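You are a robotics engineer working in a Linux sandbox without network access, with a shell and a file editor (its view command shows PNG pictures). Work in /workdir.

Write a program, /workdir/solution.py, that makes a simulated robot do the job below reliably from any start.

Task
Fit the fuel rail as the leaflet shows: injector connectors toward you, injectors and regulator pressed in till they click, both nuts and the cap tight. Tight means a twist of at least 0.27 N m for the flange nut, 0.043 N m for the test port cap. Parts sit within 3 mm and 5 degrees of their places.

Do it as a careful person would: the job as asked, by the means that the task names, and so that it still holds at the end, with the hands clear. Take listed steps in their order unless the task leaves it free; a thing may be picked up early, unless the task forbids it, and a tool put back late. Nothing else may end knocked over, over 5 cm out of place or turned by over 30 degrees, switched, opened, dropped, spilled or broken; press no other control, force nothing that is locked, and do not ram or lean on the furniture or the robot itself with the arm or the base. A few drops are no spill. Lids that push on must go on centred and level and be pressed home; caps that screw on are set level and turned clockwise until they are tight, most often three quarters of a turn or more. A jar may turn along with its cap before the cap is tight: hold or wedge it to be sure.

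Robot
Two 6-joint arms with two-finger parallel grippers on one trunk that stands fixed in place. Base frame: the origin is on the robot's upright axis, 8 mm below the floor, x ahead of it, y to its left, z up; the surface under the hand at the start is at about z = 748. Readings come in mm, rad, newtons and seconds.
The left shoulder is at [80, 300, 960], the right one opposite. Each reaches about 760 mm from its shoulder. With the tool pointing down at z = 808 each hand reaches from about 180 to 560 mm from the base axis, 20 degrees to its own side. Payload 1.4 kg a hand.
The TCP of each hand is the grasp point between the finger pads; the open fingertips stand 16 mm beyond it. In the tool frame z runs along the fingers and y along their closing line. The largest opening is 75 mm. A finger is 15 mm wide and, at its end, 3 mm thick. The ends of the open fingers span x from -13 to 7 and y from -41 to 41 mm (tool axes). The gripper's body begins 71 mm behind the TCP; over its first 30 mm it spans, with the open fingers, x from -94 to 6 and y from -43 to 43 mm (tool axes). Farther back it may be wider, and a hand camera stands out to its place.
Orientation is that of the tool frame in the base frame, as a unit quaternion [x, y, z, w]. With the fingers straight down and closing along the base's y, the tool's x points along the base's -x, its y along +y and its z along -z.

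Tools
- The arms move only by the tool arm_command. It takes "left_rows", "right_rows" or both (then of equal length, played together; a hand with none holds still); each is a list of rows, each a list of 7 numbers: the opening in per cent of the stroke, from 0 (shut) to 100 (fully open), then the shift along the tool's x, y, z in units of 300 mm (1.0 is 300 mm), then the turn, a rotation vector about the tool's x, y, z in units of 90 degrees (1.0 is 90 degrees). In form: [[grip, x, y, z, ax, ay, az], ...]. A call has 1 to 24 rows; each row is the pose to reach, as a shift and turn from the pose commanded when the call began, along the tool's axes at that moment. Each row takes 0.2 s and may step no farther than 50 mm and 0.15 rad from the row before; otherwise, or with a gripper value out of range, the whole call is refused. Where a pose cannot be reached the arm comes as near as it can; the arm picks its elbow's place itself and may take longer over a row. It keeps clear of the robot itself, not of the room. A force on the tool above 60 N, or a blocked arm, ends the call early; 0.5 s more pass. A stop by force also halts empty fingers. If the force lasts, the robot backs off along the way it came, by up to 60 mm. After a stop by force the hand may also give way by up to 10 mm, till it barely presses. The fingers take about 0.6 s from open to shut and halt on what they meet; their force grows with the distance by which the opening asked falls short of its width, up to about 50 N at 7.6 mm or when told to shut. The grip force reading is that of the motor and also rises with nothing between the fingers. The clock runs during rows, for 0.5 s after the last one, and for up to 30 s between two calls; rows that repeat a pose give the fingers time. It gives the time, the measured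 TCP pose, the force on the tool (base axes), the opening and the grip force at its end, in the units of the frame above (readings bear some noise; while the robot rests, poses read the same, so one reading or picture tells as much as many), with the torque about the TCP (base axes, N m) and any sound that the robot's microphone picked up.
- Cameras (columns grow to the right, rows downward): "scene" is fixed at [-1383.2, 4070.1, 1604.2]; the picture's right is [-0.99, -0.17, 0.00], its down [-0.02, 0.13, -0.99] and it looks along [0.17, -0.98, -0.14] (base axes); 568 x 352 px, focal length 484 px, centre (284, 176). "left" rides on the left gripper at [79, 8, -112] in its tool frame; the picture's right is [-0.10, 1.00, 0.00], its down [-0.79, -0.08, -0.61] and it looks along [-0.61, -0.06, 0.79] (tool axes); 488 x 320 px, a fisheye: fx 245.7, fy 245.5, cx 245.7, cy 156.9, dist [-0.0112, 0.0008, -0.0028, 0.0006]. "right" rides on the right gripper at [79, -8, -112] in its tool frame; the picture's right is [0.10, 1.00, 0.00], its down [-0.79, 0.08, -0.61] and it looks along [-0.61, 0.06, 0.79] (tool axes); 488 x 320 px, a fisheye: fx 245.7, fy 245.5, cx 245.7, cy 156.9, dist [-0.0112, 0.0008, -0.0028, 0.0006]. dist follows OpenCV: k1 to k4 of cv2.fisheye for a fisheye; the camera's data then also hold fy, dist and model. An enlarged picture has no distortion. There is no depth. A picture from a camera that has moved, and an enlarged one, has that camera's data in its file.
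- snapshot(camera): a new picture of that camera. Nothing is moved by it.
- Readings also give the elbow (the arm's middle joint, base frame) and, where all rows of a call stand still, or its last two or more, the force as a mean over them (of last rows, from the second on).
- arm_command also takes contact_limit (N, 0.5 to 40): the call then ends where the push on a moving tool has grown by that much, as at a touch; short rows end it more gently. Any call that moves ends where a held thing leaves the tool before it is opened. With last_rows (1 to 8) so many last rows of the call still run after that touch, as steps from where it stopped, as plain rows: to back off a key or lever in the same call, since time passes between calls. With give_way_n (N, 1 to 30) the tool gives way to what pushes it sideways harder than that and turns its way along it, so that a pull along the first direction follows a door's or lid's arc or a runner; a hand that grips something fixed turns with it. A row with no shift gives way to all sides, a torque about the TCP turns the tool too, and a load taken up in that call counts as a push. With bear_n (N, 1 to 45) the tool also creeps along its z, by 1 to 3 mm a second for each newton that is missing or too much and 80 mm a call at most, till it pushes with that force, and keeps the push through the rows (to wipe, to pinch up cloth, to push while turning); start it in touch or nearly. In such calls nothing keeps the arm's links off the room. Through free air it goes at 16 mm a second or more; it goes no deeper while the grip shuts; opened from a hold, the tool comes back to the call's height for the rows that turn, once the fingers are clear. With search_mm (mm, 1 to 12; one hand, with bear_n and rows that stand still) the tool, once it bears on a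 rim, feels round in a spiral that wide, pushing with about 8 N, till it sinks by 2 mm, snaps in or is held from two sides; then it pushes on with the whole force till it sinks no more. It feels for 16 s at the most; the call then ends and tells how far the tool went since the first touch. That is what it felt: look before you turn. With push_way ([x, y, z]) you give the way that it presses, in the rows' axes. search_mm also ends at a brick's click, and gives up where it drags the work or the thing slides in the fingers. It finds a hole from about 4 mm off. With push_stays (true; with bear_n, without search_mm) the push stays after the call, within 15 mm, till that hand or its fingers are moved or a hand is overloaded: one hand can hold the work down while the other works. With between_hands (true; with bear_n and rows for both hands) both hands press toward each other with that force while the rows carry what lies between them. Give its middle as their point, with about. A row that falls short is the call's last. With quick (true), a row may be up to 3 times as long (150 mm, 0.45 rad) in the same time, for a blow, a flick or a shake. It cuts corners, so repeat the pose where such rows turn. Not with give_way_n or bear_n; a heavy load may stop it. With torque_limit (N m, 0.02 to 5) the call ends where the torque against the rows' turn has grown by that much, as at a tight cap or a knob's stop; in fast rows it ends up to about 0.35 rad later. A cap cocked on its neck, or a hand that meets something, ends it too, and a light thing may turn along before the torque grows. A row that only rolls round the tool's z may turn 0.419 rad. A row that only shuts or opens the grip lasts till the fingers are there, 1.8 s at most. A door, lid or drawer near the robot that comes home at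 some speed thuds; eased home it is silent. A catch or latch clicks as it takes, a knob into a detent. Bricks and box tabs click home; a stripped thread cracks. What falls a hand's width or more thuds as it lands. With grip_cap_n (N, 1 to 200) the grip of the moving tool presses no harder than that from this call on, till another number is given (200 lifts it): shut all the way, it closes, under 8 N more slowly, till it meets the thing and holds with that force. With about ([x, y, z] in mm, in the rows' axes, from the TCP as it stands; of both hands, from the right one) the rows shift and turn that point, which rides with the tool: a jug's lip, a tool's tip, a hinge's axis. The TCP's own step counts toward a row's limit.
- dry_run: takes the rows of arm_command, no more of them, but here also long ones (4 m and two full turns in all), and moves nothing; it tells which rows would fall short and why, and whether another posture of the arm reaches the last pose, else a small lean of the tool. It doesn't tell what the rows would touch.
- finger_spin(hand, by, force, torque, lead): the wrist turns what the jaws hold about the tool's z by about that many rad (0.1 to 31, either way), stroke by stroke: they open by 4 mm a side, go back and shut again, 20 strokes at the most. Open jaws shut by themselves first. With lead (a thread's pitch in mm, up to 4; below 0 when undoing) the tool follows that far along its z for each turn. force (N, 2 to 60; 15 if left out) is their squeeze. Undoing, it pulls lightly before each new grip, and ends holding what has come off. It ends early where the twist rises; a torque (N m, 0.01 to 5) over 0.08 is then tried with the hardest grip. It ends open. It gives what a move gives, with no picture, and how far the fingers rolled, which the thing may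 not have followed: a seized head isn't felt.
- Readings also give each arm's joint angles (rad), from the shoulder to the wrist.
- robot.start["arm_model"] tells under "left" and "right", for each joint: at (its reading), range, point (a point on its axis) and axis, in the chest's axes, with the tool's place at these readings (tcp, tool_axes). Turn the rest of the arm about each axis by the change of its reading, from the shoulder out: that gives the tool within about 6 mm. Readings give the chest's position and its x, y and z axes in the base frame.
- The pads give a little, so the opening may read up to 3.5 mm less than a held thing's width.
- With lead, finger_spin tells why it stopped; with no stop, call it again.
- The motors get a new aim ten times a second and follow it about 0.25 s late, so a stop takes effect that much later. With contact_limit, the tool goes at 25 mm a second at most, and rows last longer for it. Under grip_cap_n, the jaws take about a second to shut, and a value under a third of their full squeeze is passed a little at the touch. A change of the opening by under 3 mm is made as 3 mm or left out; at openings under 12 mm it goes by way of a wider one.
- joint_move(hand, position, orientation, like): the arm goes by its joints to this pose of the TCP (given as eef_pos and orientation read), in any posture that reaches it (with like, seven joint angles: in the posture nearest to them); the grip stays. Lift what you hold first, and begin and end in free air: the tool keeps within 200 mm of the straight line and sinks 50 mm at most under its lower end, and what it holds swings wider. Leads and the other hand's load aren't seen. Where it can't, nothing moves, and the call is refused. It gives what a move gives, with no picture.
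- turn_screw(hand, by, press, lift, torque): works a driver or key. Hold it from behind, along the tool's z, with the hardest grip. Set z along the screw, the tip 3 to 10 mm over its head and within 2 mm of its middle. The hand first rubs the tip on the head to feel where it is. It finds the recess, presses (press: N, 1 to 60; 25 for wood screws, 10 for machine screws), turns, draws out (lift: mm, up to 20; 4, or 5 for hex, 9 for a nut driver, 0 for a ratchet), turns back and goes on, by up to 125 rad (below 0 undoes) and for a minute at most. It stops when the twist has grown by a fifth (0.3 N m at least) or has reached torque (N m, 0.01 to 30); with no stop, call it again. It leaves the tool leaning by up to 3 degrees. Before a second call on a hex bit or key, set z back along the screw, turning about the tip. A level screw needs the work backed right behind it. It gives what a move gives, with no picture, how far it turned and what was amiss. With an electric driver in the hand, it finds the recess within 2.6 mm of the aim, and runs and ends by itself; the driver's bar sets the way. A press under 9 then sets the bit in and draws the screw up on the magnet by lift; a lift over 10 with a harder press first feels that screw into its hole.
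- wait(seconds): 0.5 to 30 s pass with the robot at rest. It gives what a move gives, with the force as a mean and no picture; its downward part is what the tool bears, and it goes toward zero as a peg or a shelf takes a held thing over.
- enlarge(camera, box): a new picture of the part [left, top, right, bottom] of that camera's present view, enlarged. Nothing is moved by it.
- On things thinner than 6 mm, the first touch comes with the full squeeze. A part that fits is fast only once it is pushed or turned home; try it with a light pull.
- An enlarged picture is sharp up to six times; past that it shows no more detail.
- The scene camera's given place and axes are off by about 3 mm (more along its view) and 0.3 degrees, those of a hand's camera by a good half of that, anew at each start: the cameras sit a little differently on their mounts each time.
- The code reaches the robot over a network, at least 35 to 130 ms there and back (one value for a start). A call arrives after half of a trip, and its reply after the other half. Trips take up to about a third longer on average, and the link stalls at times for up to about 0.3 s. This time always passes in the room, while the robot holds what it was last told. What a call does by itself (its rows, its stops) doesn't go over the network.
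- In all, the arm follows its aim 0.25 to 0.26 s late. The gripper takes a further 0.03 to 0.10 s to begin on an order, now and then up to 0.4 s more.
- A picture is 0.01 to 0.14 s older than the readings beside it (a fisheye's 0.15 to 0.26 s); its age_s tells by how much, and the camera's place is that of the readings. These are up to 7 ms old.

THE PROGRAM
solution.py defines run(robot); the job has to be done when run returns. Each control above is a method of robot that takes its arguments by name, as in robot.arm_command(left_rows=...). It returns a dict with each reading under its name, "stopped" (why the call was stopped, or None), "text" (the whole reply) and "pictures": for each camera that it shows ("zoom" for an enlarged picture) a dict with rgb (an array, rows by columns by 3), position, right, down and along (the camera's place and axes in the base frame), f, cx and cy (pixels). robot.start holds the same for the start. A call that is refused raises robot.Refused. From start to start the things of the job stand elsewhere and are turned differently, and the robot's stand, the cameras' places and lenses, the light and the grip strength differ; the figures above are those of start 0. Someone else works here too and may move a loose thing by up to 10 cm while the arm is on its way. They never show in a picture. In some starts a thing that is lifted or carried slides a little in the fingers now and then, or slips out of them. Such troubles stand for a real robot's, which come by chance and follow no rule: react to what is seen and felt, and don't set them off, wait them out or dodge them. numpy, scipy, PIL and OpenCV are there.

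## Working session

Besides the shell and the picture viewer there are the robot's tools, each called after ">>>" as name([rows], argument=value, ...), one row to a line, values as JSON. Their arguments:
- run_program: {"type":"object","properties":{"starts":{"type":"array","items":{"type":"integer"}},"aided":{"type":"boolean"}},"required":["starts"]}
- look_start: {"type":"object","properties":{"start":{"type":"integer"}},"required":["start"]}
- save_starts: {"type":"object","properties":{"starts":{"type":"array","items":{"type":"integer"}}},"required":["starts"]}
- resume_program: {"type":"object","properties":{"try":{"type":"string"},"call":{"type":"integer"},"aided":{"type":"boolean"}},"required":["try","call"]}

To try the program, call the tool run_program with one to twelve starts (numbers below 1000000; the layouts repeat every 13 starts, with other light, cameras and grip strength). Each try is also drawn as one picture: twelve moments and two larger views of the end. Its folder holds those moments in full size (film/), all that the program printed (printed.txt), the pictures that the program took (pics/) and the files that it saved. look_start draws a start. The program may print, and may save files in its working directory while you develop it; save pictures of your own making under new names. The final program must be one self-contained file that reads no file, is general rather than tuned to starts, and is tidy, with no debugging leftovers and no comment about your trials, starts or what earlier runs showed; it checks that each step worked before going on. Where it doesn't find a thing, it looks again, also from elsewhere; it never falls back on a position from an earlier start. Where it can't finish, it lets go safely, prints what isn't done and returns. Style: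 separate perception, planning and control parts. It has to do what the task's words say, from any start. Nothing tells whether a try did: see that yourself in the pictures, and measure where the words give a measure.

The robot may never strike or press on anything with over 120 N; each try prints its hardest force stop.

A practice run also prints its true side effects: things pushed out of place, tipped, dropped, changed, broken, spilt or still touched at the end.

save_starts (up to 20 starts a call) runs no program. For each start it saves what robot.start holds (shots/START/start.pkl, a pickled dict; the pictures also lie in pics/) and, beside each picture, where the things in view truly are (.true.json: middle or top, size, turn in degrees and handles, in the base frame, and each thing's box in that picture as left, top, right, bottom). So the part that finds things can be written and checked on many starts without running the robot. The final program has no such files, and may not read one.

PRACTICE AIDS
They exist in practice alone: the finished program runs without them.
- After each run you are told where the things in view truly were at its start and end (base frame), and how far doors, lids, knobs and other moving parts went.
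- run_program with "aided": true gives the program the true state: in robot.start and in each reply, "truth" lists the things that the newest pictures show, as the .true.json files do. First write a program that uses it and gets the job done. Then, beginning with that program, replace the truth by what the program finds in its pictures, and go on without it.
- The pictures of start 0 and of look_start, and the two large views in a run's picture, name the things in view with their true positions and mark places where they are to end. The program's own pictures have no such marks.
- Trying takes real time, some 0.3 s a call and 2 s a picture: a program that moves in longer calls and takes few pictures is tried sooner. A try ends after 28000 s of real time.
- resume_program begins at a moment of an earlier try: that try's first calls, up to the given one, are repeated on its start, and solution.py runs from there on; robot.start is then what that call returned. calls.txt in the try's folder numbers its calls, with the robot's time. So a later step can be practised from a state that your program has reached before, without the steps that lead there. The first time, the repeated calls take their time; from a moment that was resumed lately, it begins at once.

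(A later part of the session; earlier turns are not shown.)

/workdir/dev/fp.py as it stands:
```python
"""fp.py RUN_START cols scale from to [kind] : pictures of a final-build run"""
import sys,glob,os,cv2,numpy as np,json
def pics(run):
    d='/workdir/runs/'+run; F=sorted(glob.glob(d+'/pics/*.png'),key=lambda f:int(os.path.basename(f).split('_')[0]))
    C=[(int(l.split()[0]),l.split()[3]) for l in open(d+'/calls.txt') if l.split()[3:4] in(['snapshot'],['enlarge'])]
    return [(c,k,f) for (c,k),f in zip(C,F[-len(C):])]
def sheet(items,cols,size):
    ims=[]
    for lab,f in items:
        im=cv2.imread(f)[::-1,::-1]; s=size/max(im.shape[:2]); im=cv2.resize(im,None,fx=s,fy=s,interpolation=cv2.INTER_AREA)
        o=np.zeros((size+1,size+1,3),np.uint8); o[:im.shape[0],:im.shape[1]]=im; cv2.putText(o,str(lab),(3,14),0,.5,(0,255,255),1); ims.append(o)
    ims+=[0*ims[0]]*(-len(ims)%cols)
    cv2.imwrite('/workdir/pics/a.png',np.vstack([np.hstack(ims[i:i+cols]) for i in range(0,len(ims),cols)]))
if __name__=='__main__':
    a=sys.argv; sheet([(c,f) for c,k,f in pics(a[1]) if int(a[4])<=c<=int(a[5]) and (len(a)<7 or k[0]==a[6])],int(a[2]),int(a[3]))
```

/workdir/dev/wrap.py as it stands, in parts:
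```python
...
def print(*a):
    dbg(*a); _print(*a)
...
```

```bash
cd /workdir; python3 dev/fp.py 078_start186 10 190 600 871 && cp pics/a.png pics/b186.png; python3 dev/fp.py 078_start189 10 190 140 330 && cp pics/a.png pics/b189.png
```

```text
(no output)
```

View /workdir/pics/b186.png

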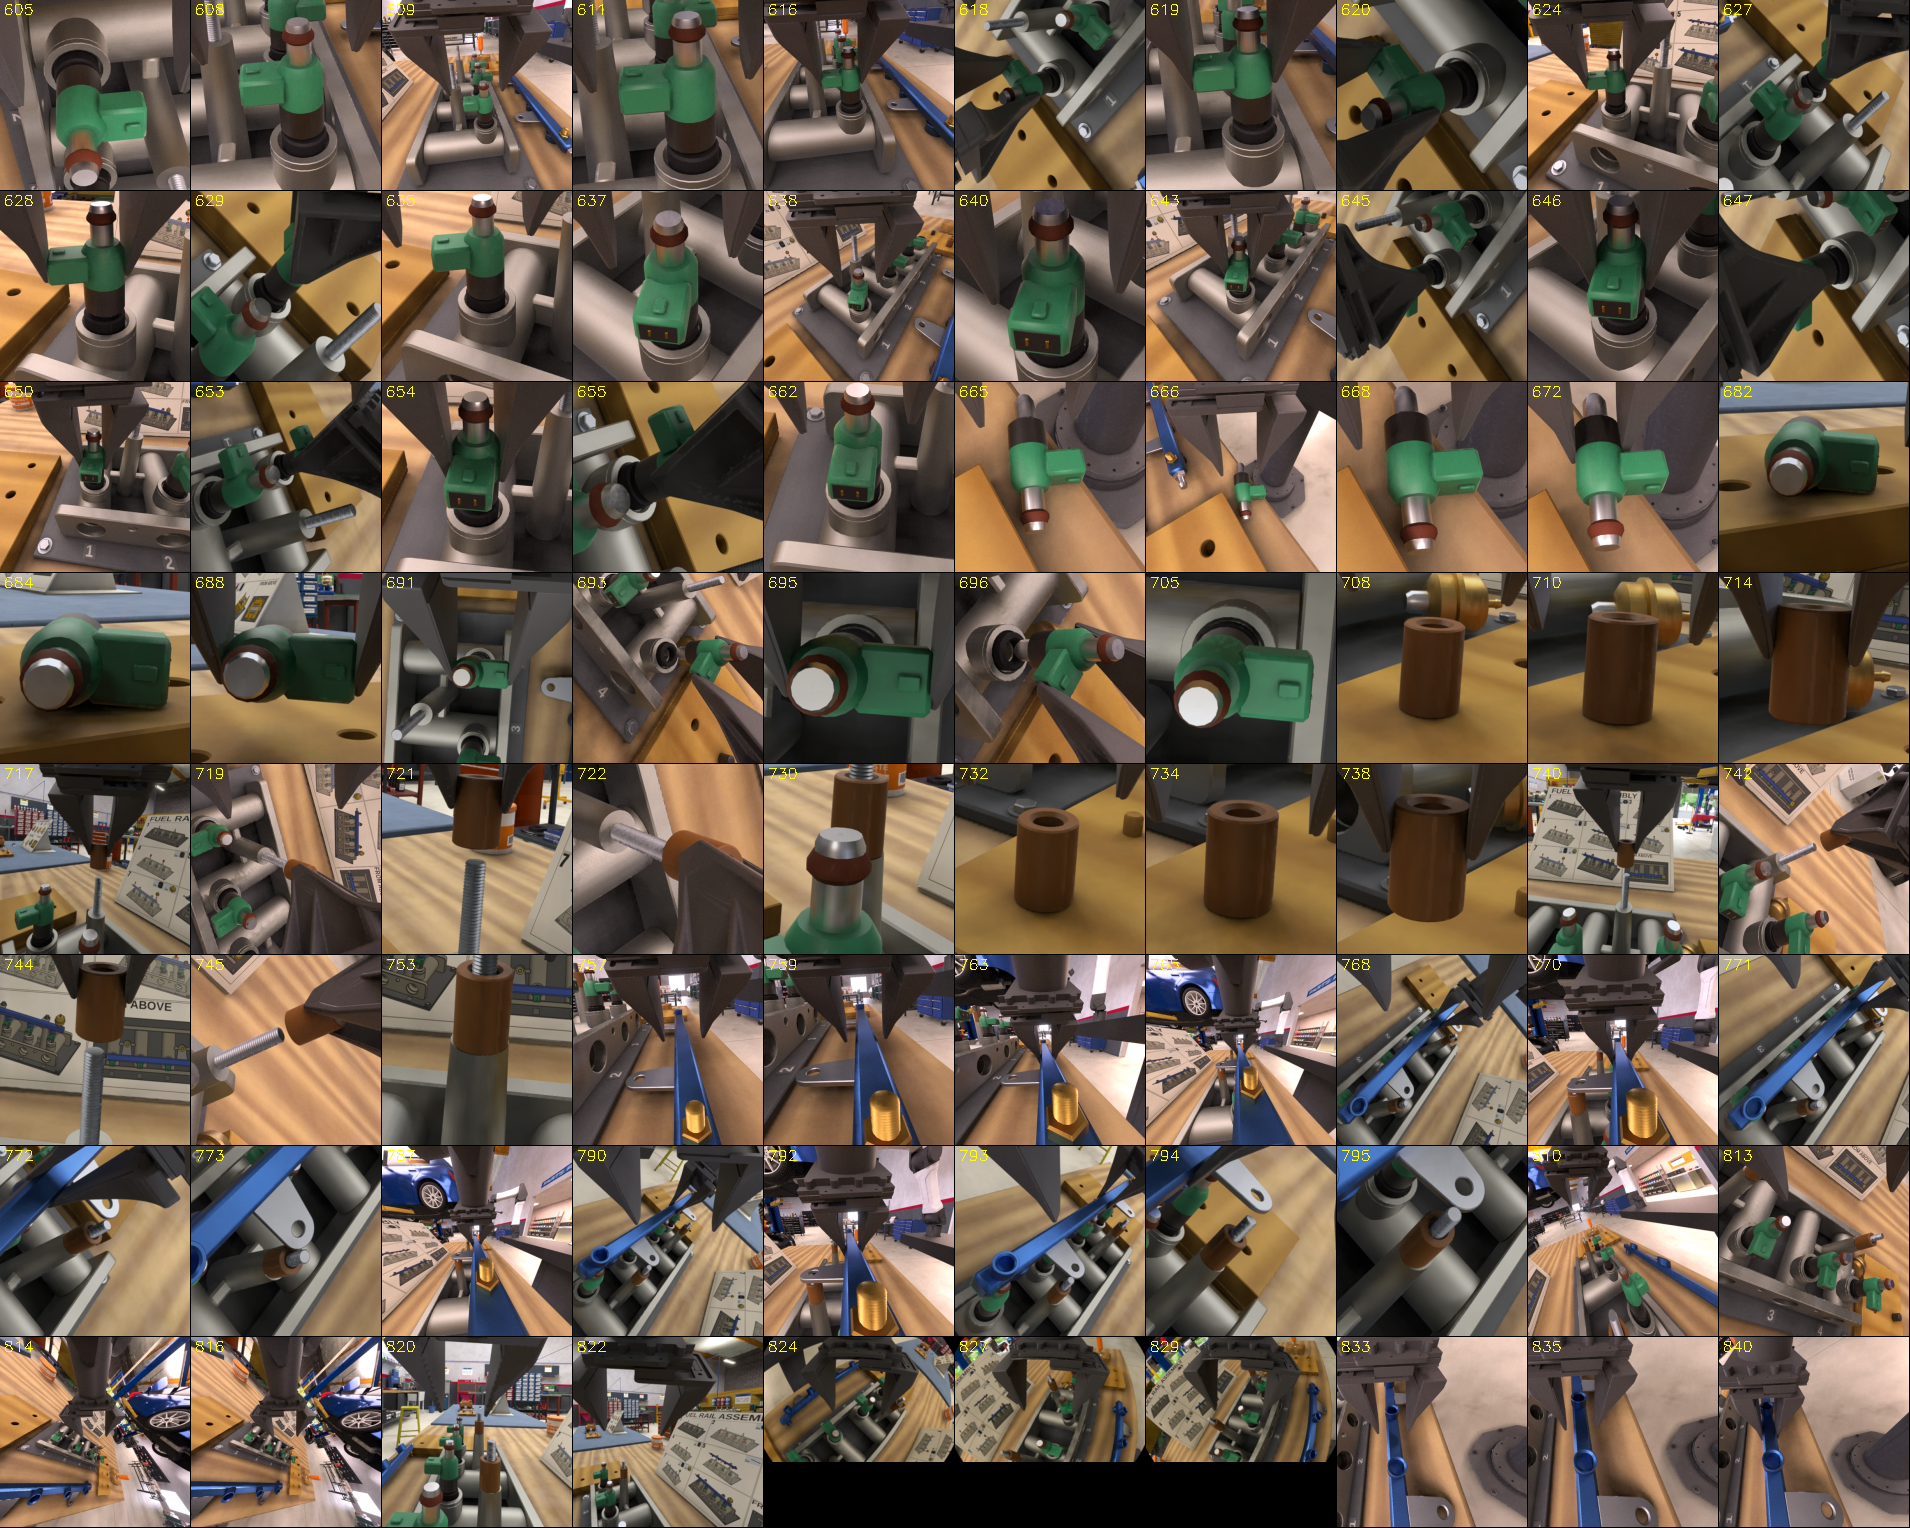

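View /workdir/runs/078_start186/film.png

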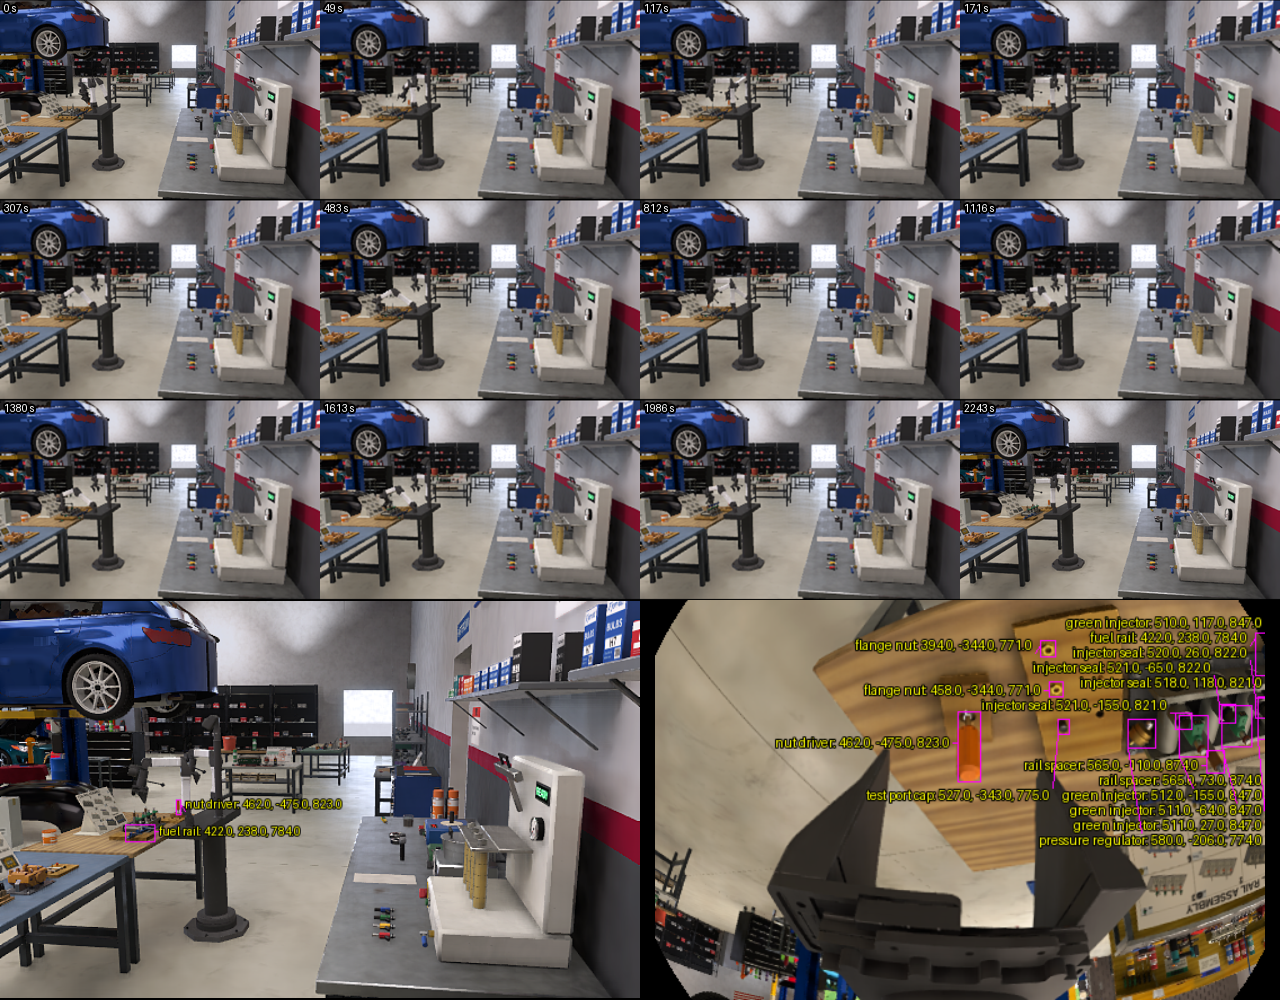

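View /workdir/pics/b189.png

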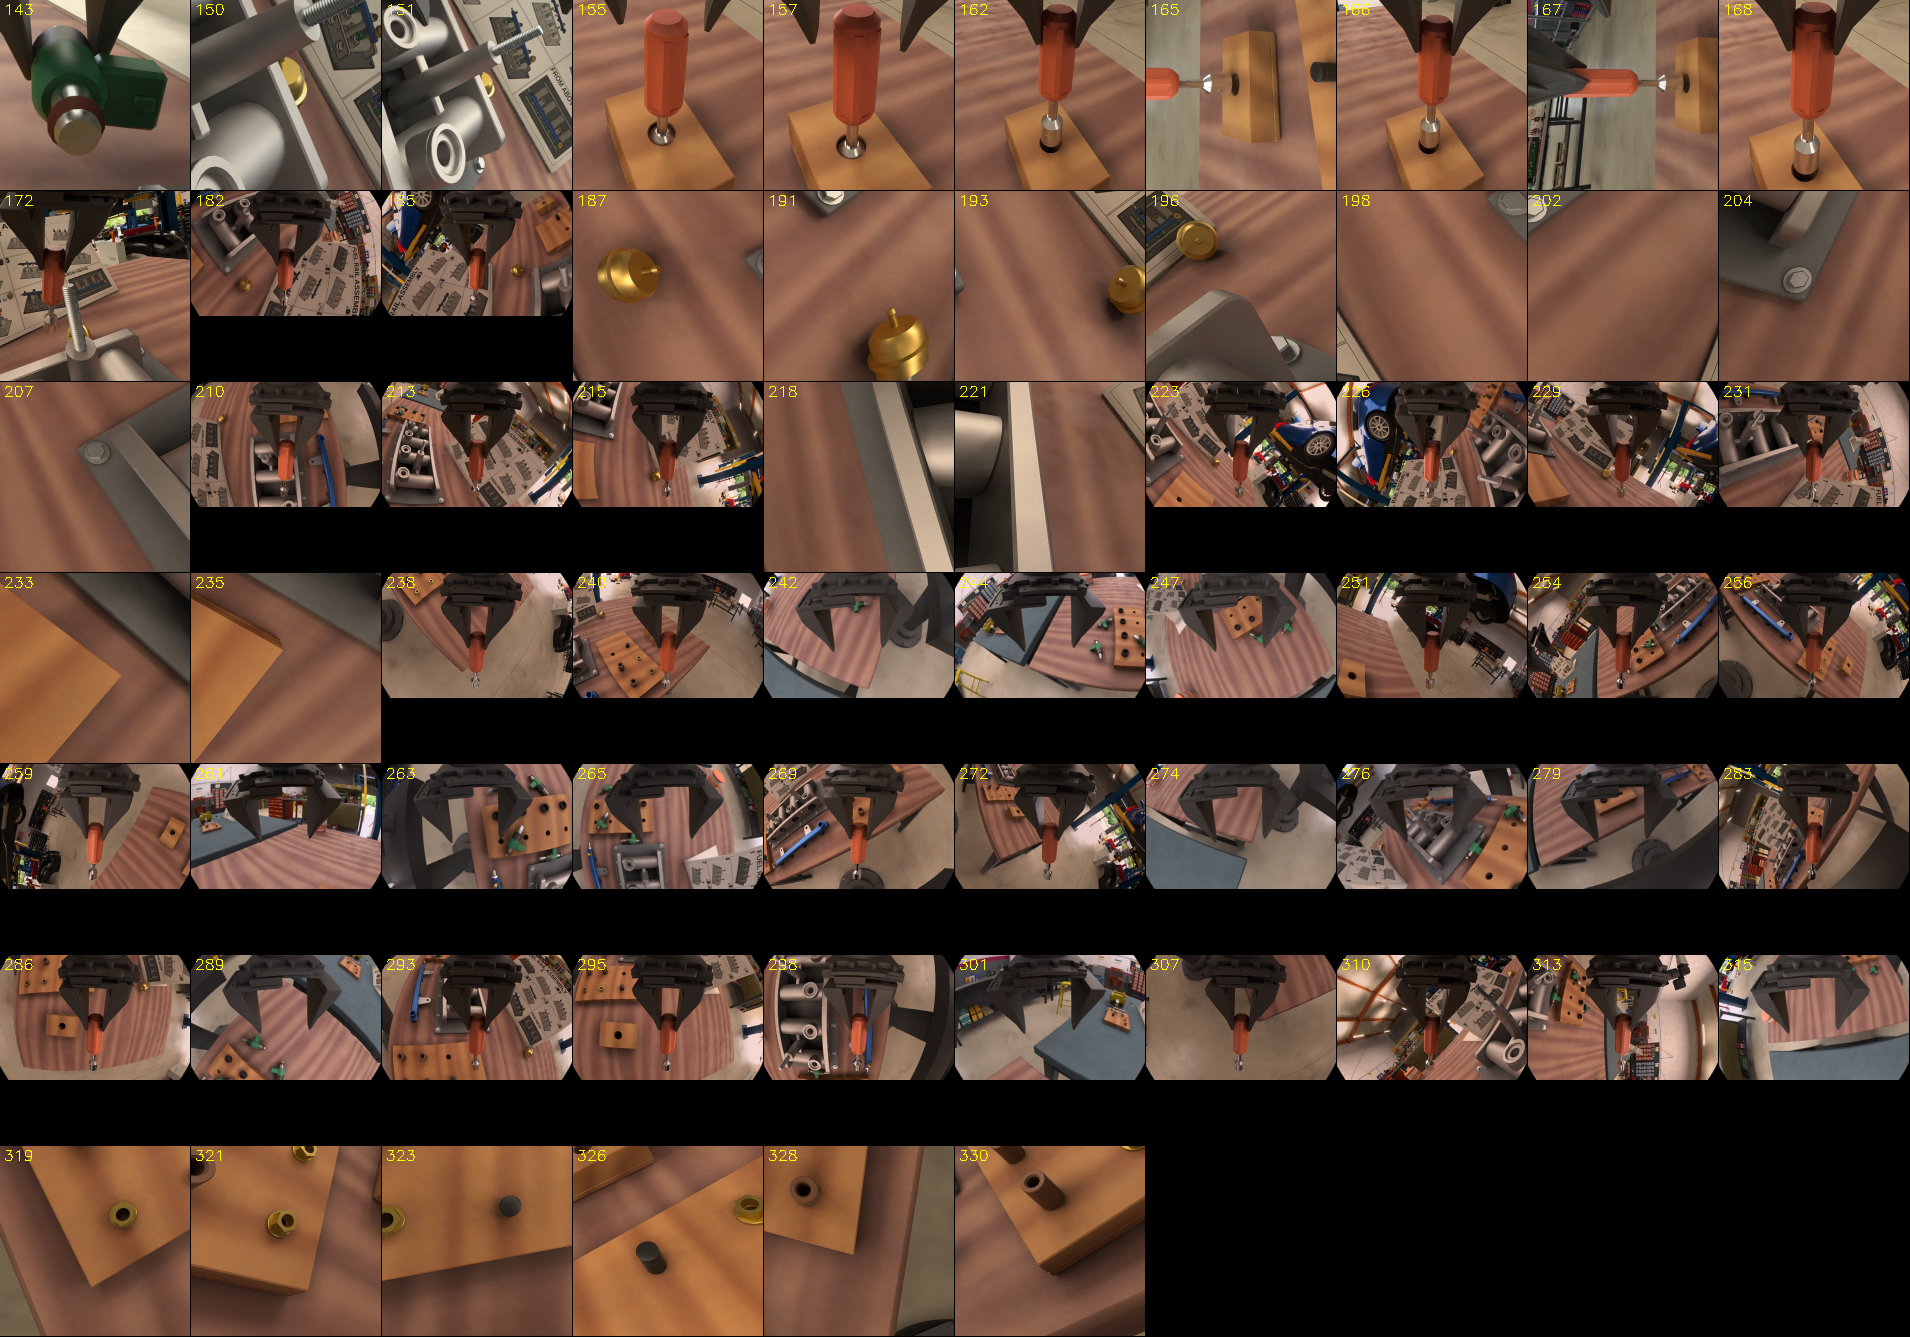

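```bash
cd /workdir && awk '$1>=755 {printf "%s%s:%.1f ", $1, substr($4,1,1), $2-t} {t=$2}' runs/078_start186/calls.txt; echo; grep -v -E "^[0-9]+ [0-9.]+ s (arm_command|enlarge|snapshot)$" runs/078_start186/calls.txt | head; python3 dev/fp.py 078_start186 5 380 770 816 && cp pics/a.png pics/b186.png; grep -H -A22 "plan rail" runs/066_start147/dbg.txt | cut -d: -f2- | cut -c1-150 | head -50; python3 -c "
for s in range(192,200): print(s, s%13, end='; ')"
```

```text
755a:3.3 756a:3.2 757e:0.3 758a:2.5 759e:0.1 760a:2.3 761a:1.2 762a:2.5 763e:0.0 764a:5.2 765e:0.1 766a:4.3 767a:3.6 768e:0.1 769a:2.6 770e:0.1 771e:2.9 772e:0.1 773e:0.1 774a:6.2 775a:3.2 776a:3.0 777a:3.9 778a:3.6 779a:2.0 780a:2.0 781a:4.9 782a:2.4 783a:4.8 784a:2.2 785a:2.0 786a:3.6 787e:0.1 788a:4.4 789a:3.6 790e:0.1 791a:2.4 792e:0.1 793e:0.3 794e:0.1 795e:0.1 796a:5.4 797a:3.0 798a:3.0 799a:3.9 800a:3.7 801a:1.8 802a:1.8 803a:1.2 804a:1.4 805a:2.6 806a:1.5 807a:2.6 808a:2.2 809a:1.8 810e:0.1 811a:5.8 812a:3.2 813e:0.1 814e:0.6 815a:3.6 816e:0.1 817a:6.2 818a:4.3 819a:4.0 820e:0.1 821a:4.8 822e:0.1 823a:6.9 824s:0.1 825a:5.7 826a:5.2 827s:0.1 828a:2.3 829s:0.1 830a:9.8 831a:3.8 832a:3.9 833e:0.1 834a:2.2 835e:0.1 836a:2.0 837a:1.4 838a:2.4 839a:2.4 840e:0.1 841a:7.5 842a:3.8 843a:2.0 844a:5.6 845a:2.0 846a:6.5 847a:2.0 848a:4.0 849a:2.0 850a:4.0 851a:2.0 852a:3.9 853a:2.0 854a:4.1 855a:2.1 856a:4.1 857a:2.0 858a:3.9 859a:2.0 860a:4.2 861a:2.0 862a:3.9 863a:2.1 864a:5.6 865a:4.7 866a:10.9 867a:2.4 868a:2.5 869a:2.7 870a:3.4 871a:3.2 
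[868]  plan rail 2.00 L(39/0>40/0)
runs/066_start147/dbg.txt-[872]    see  rail m 0.78 n 640 [ 0.08  0.43 -2.25] [-0.29 -0.01 -0.22]
runs/066_start147/dbg.txt-[872]   room 9.0 0.9626049334027217 [-0.08 -0.43  4.43]
runs/066_start147/dbg.txt-[874]    see  rail m 0.77 n 652 [0.19 0.06 0.21] [-0.19  0.06  0.15]
runs/066_start147/dbg.txt-[875]   at grip [ 0.59  0.8  -0.37] [-3.5  2.7  1.5]
runs/066_start147/dbg.txt-[876]   gripped 21.1 21.5 [-0.99  0.73 -0.76] [ 2.91 -1.78  2.34]
runs/066_start147/dbg.txt-[878]    see held rail m 0.79 n 410 [ 0.06 -0.28  0.4 ] [-0.03 -0.57 -0.21]
runs/066_start147/dbg.txt-[880]    see  manifold m 0.83 n 239 [ 0.04 -1.09 -0.19] [-0.07  0.05  0.06]
runs/066_start147/dbg.txt-[883]    see  manifold m 0.79 n 653 [-0.64  0.57  0.87] [ 0.   -0.1   0.15]
runs/066_start147/dbg.txt-[884]   at 6 [0.9  0.11 6.58] [ 0.02 -0.25  0.01] [ 1.8 -0.4 -1.6]
runs/066_start147/dbg.txt-[885]    see  manifold m 0.75 n 179 [ 0.11 -0.13  0.19] [-0.06 -0.01 -0.02]
runs/066_start147/dbg.txt-[888]    see  manifold m 0.67 n 1935 [-0.23 -0.68 -0.43] [ 0.07 -0.09  0.09]
runs/066_start147/dbg.txt-[888]    see held rail m 0.73 n 2085 [-0.08 -0.73 -1.5 ] [0.69 0.47 0.05]
runs/066_start147/dbg.txt-[888]   sight [ 0.53 -0.19  4.36] None
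runs/066_start147/dbg.txt-[889]   at -3.5 [ 0.12  0.93 -3.49] [0.02 0.1  0.09] [10.  -4.3 -1.9]
runs/066_start147/dbg.txt-[890]   at -7.0 [ 1.8  -0.53 -3.4 ] [-0.27 -0.46 -0.07] [-10.4   4.1  -6.7]
runs/066_start147/dbg.txt-[892]    see  manifold m 0.74 n 182 [ 0.1  -0.23  0.3 ] [-0.05 -0.03 -0.03]
runs/066_start147/dbg.txt-[895]    see  manifold m 0.71 n 1723 [-0.06 -0.11 -0.04] [ 0.07 -0.21  0.14]
runs/066_start147/dbg.txt-[895]    see held rail m 0.74 n 2094 [0.27 0.17 0.43] [-0.13 -0.15  0.13]
runs/066_start147/dbg.txt-[895]   sight [ 2.08 -0.19  1.63] None
runs/066_start147/dbg.txt-[896]   at 4 [-0.94  0.79  5.63] [0.04 0.2  0.03] [-9.2  3.9 -6.4]
runs/066_start147/dbg.txt-[897]   at -3.5 [ 0.04  0.33 -4.66] [-0.04  0.03  0.05] [-1.7  0.6 -5.7]
runs/066_start147/dbg.txt-[898]   at -7.0 [ 0.11  0.3  -7.97] [-0.02  0.06  0.03] [-1.1  0.  -3.1]
192 10; 193 11; 194 12; 195 0; 196 1; 197 2; 198 3; 199 4; 
```

View /workdir/pics/b186.png

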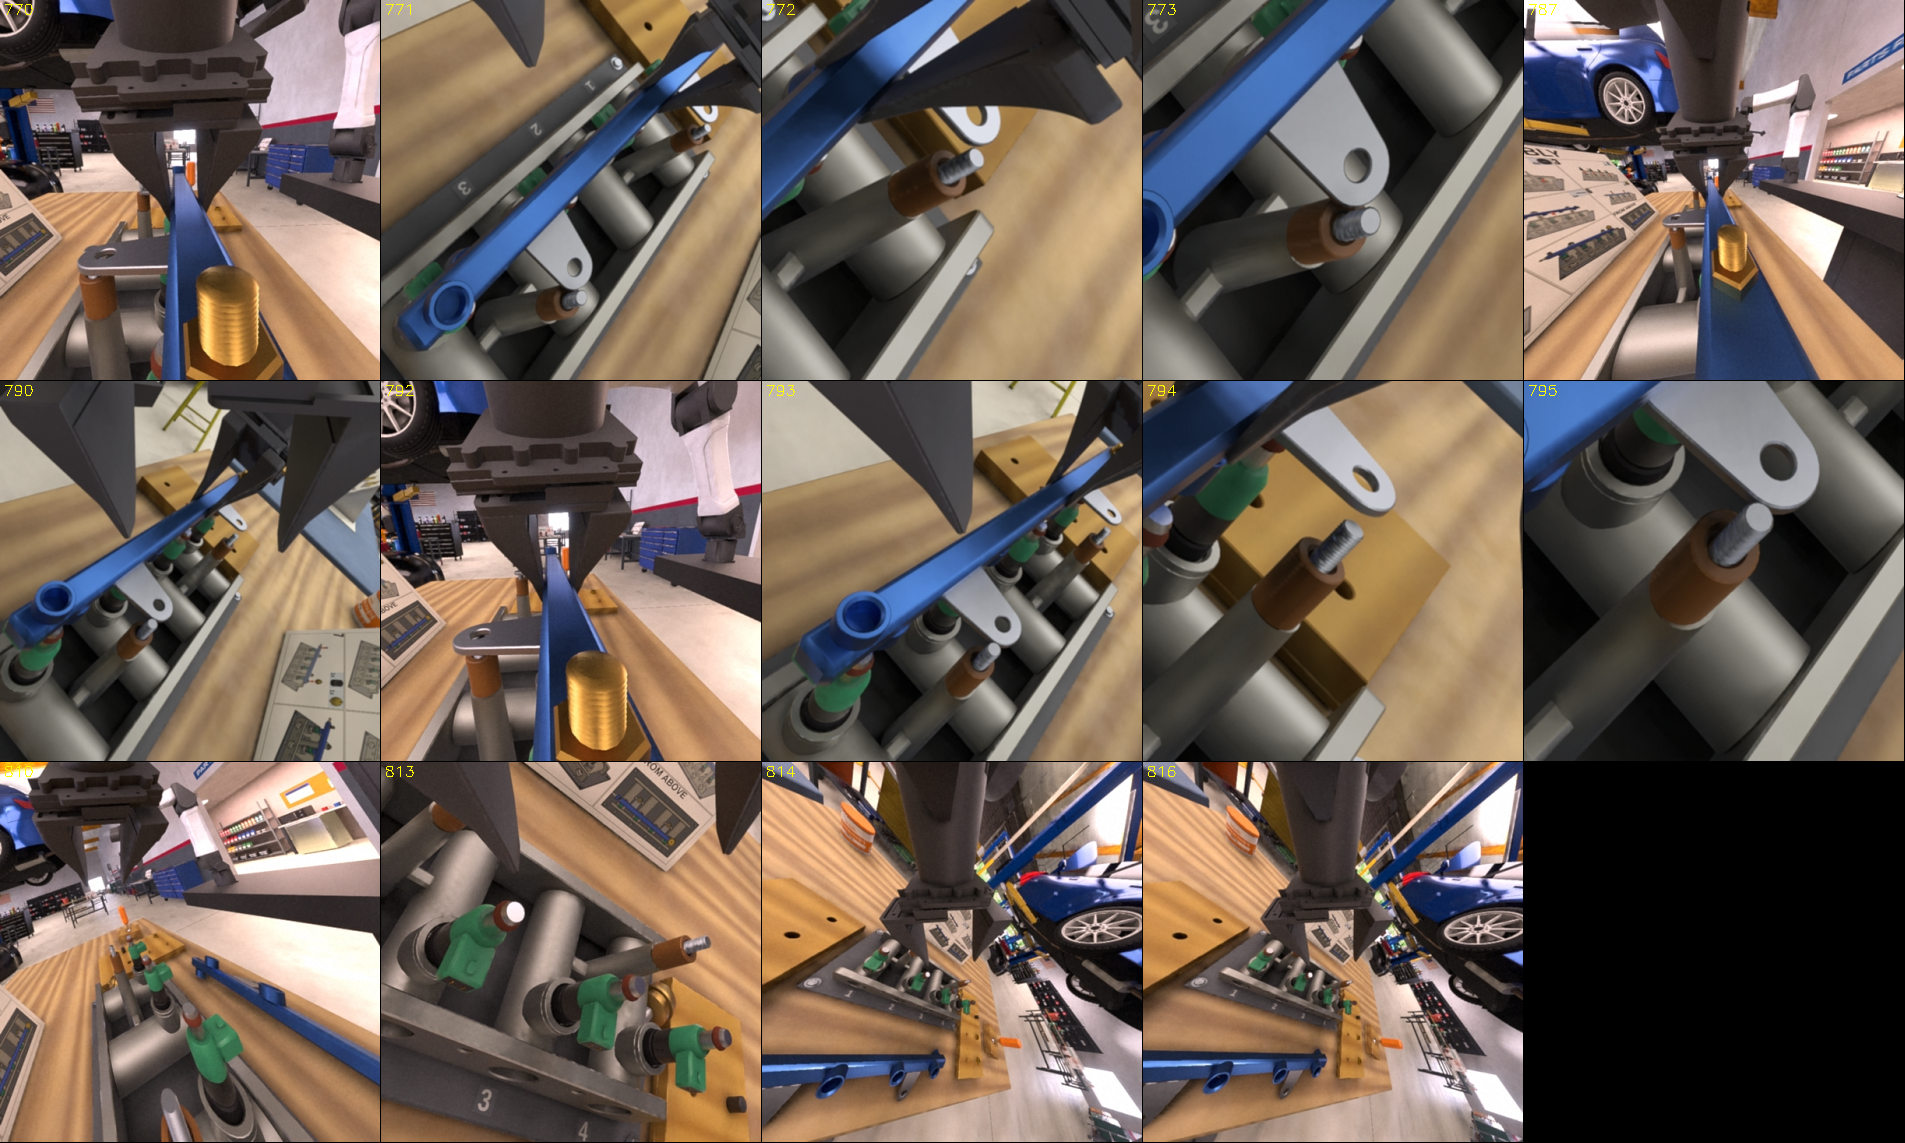

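```bash
cd /workdir; for d in runs/078* runs/076* runs/067* runs/063* runs/057*; do echo $d $(stat -c %y $d/solution.py | cut -c12-19) $(stat -c %z $d/printed.txt | cut -c12-19) $(stat -c %z $d/calls.txt | cut -c12-19) $(wc -l < $d/calls.txt); done; grep -H "calls wall" runs/0[4-7]*/dbg.txt | awk -F'[][]' '$2>900' | sed 's#runs/##; s#/dbg.txt##' | awk '{print $1,$3,$5,$8}' | sort -k2 -n | head -8
python3 - <<'E'
import sys; sys.path.insert(0,'/workdir/dev')
import fp
items=[]
for s in (182,187,191):
    P=[(c,f) for c,k,f in fp.pics(f'078_start{s}') if k=='enlarge']
    items+=[(f'{s}:{c}',f) for c,f in P[-60:][1::2]]
fp.sheet(items,10,190)
E
```

```text
runs/078_start182 17:37:54 18:49:08 18:50:13 1500
runs/078_start183 17:38:27 18:31:37 18:32:25 1159
runs/078_start184 17:37:55 18:34:04 18:34:53 1156
runs/078_start185 17:38:28 18:29:39 18:30:25 1161
runs/078_start186 17:37:55 18:24:28 18:25:11 871
runs/078_start187 17:37:55 18:45:23 18:46:21 1489
runs/078_start188 17:38:26 18:31:32 18:32:20 1227
runs/078_start189 17:38:14 18:50:38 18:51:39 1599
runs/078_start190 17:38:58 18:25:19 18:26:00 1063
runs/078_start191 17:38:46 18:32:16 18:33:05 1175
runs/076_start124 17:03:02 17:18:17 17:18:37 304
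runs/076_start137 17:03:02 17:10:20 17:10:32 171
runs/076_start163 17:03:01 17:18:36 17:18:56 289
runs/067_start146 09:44:42 10:05:19 10:06:01 710
runs/063_start133 04:04:27 04:50:11 04:51:29 1202
runs/057_start83 18:02:05 18:36:05 18:36:58 1152
057_start83:[1152] 723 55 669
051_start29:[1123] 1253 99 1157
063_start133:[1202] 1332 111 1222
052_start51:[1096] 2630 301 1876
052_start50:[1115] 2764 316 1978
052_start53:[1095] 2810 401 1924
055_start75:[1108] 2877 341 1765
052_start42:[1178] 2982 430 2035
```

View /workdir/pics/a.png

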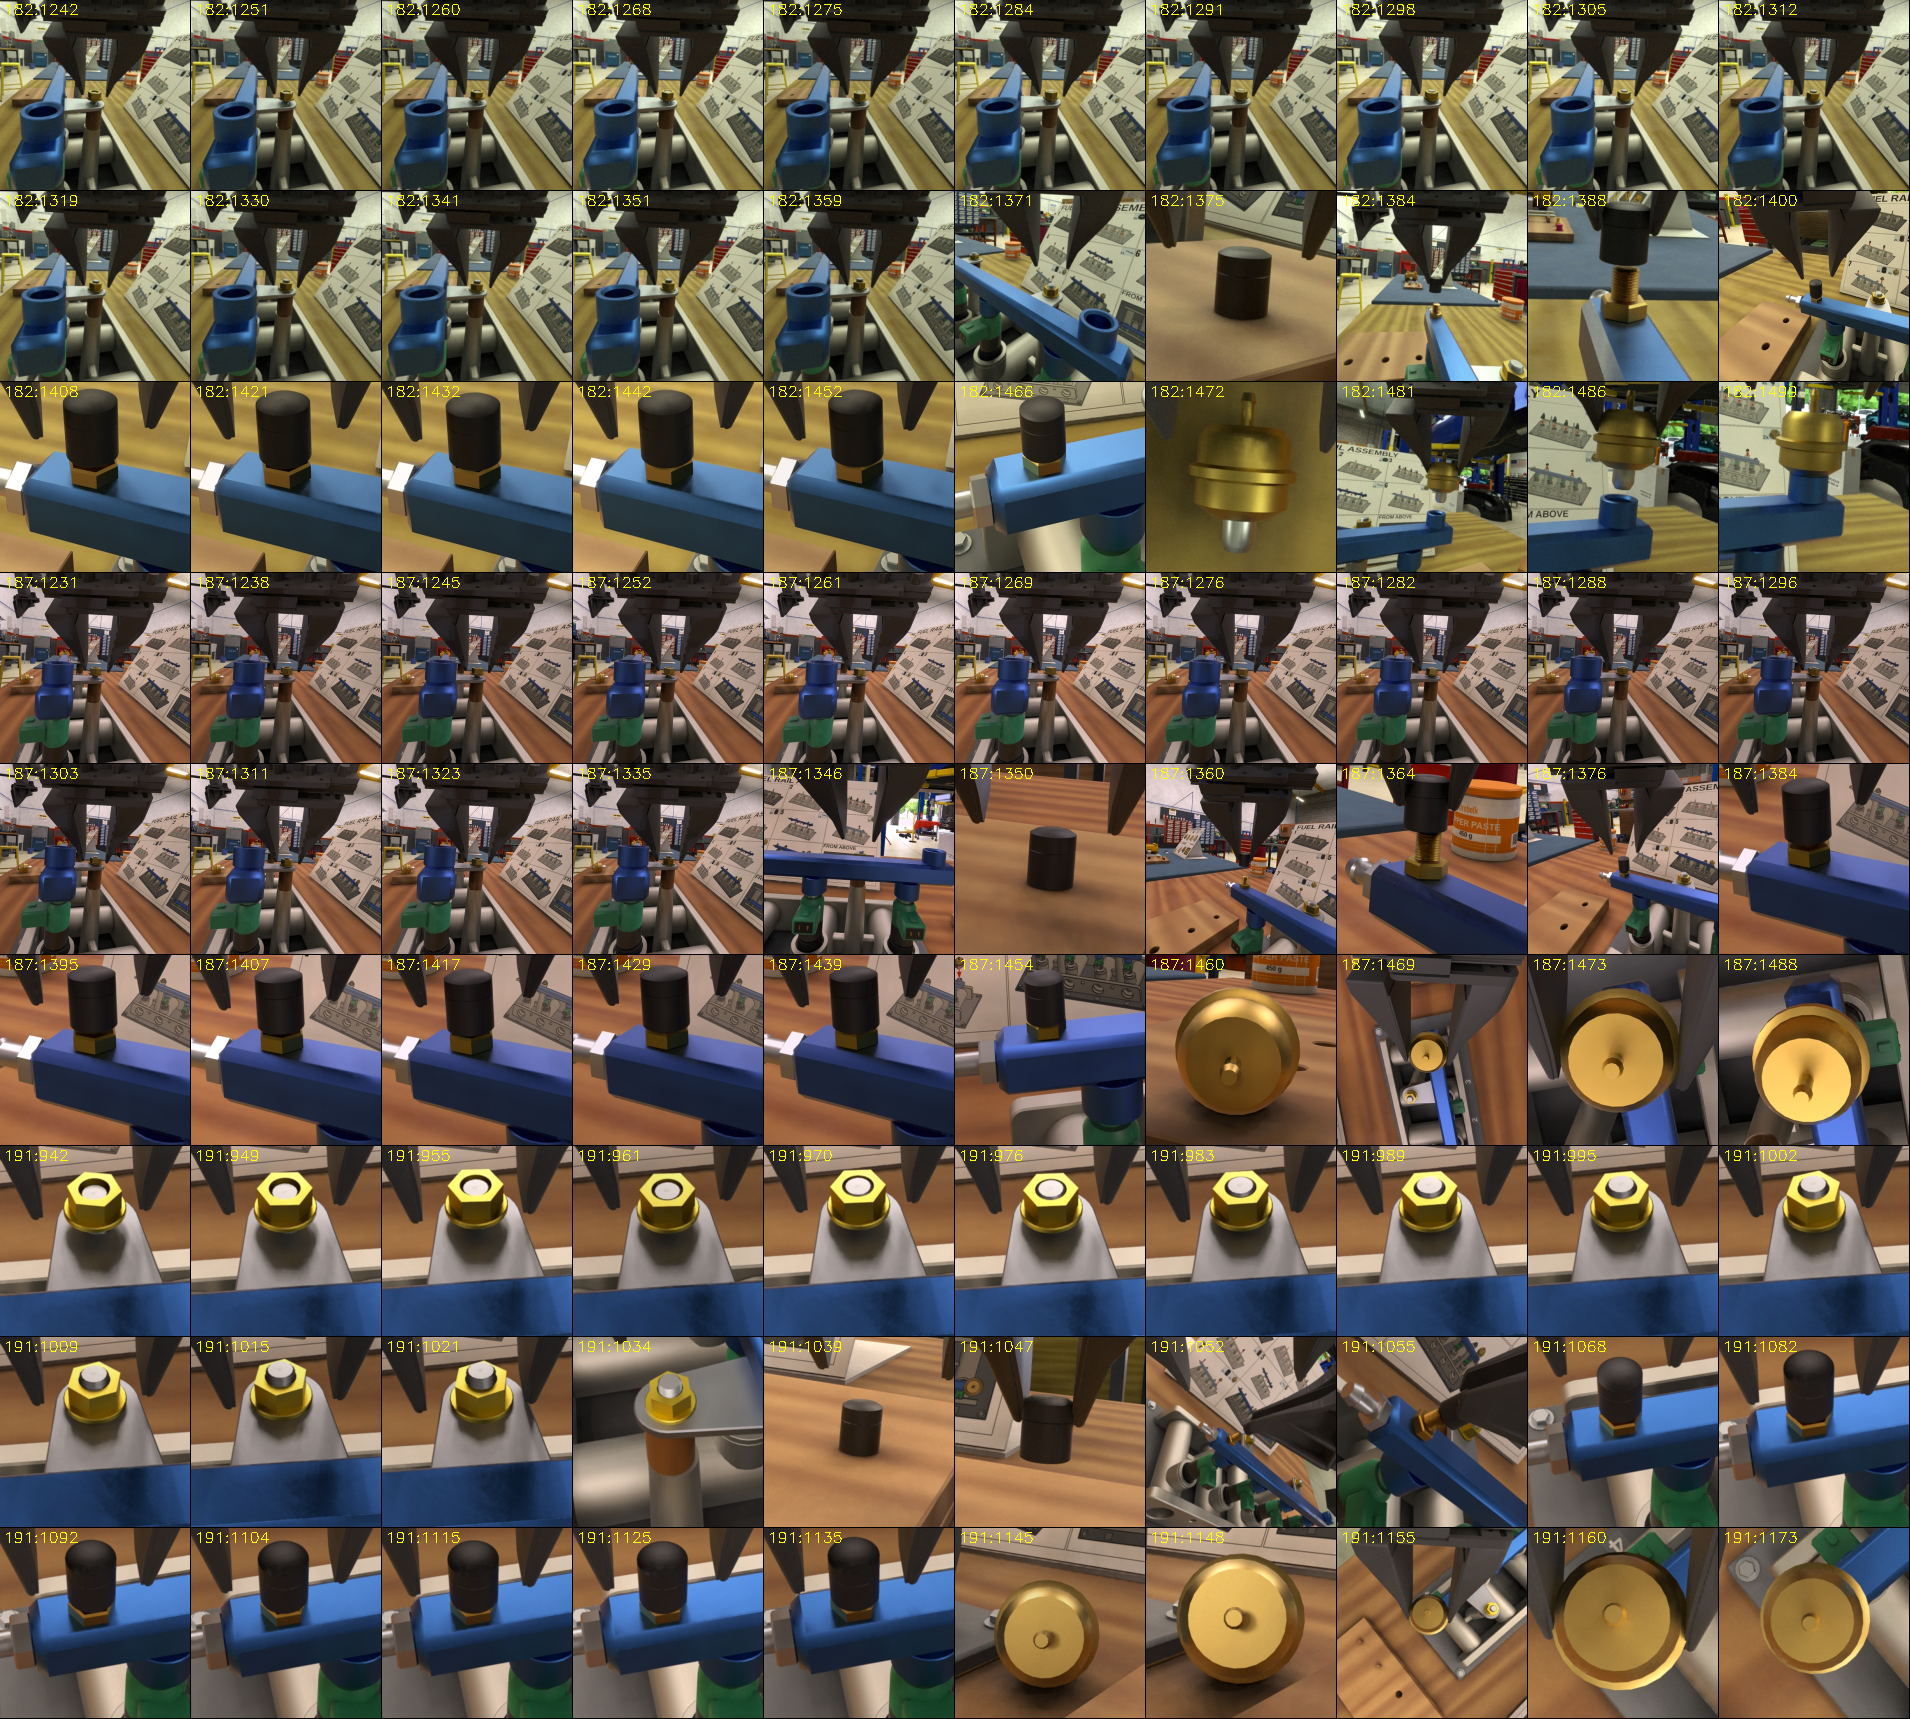

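```bash
cd /workdir && cmp solution.py runs/078_start191/solution.py && echo "solution.py is the file that was tried"; grep -n -E "^(import|from) " solution.py; grep -n -E "print\(|open\(|dbg|pickle|imwrite|truth" solution.py; python3 - <<'E'
import sys; sys.path.insert(0,'/workdir/dev')
import fp
fp.sheet([(c,f) for c,k,f in fp.pics('078_start191') if c in (1049,1050,1052,1066,1067)][:3],3,520)
E
```

```text
solution.py is the file that was tried
7:from collections import Counter
8:from contextlib import suppress
9:from copy import copy
10:from functools import cached_property, lru_cache
12:import cv2
13:import numpy as np
14:from scipy import fft
15:from scipy.linalg import block_diag
16:from scipy.ndimage import uniform_filter1d
17:from scipy.optimize import least_squares
18:from scipy.spatial import ConvexHull
19:from scipy.spatial.distance import cdist
20:from scipy.spatial.transform import Rotation
3844:        print('Stopped:', setback)
3846:    print('Not fitted: ' + ', '.join(job.undone()) if job.undone() else 'The fuel rail is fitted.')
```

View /workdir/pics/a.png

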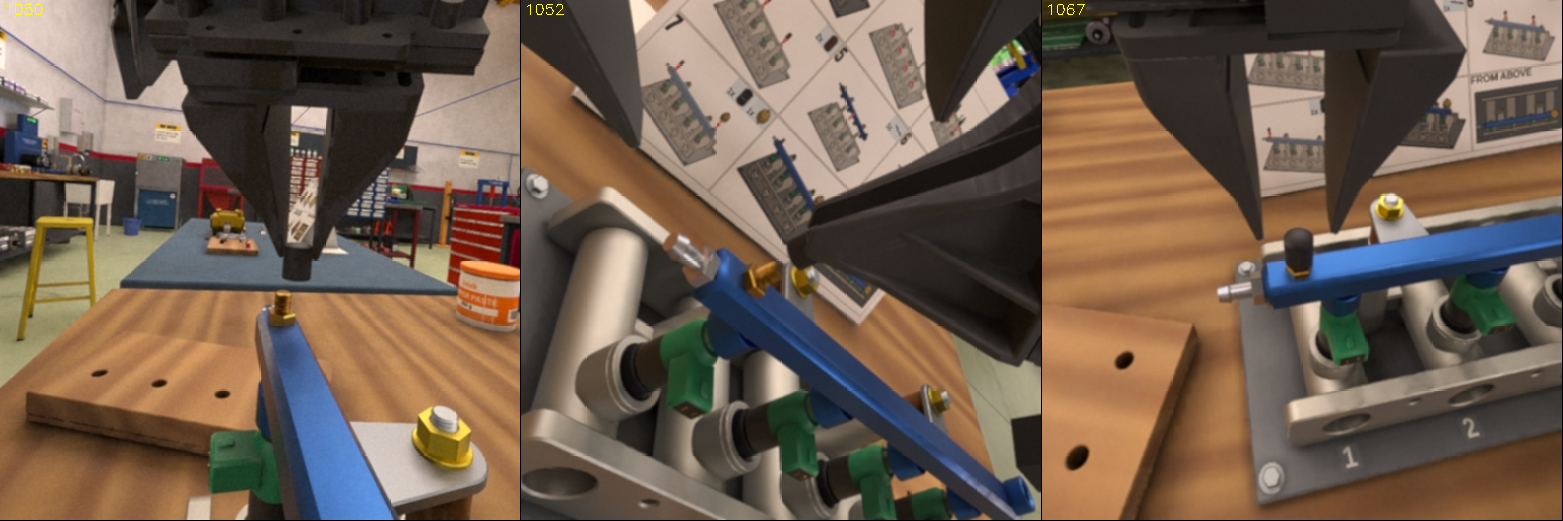

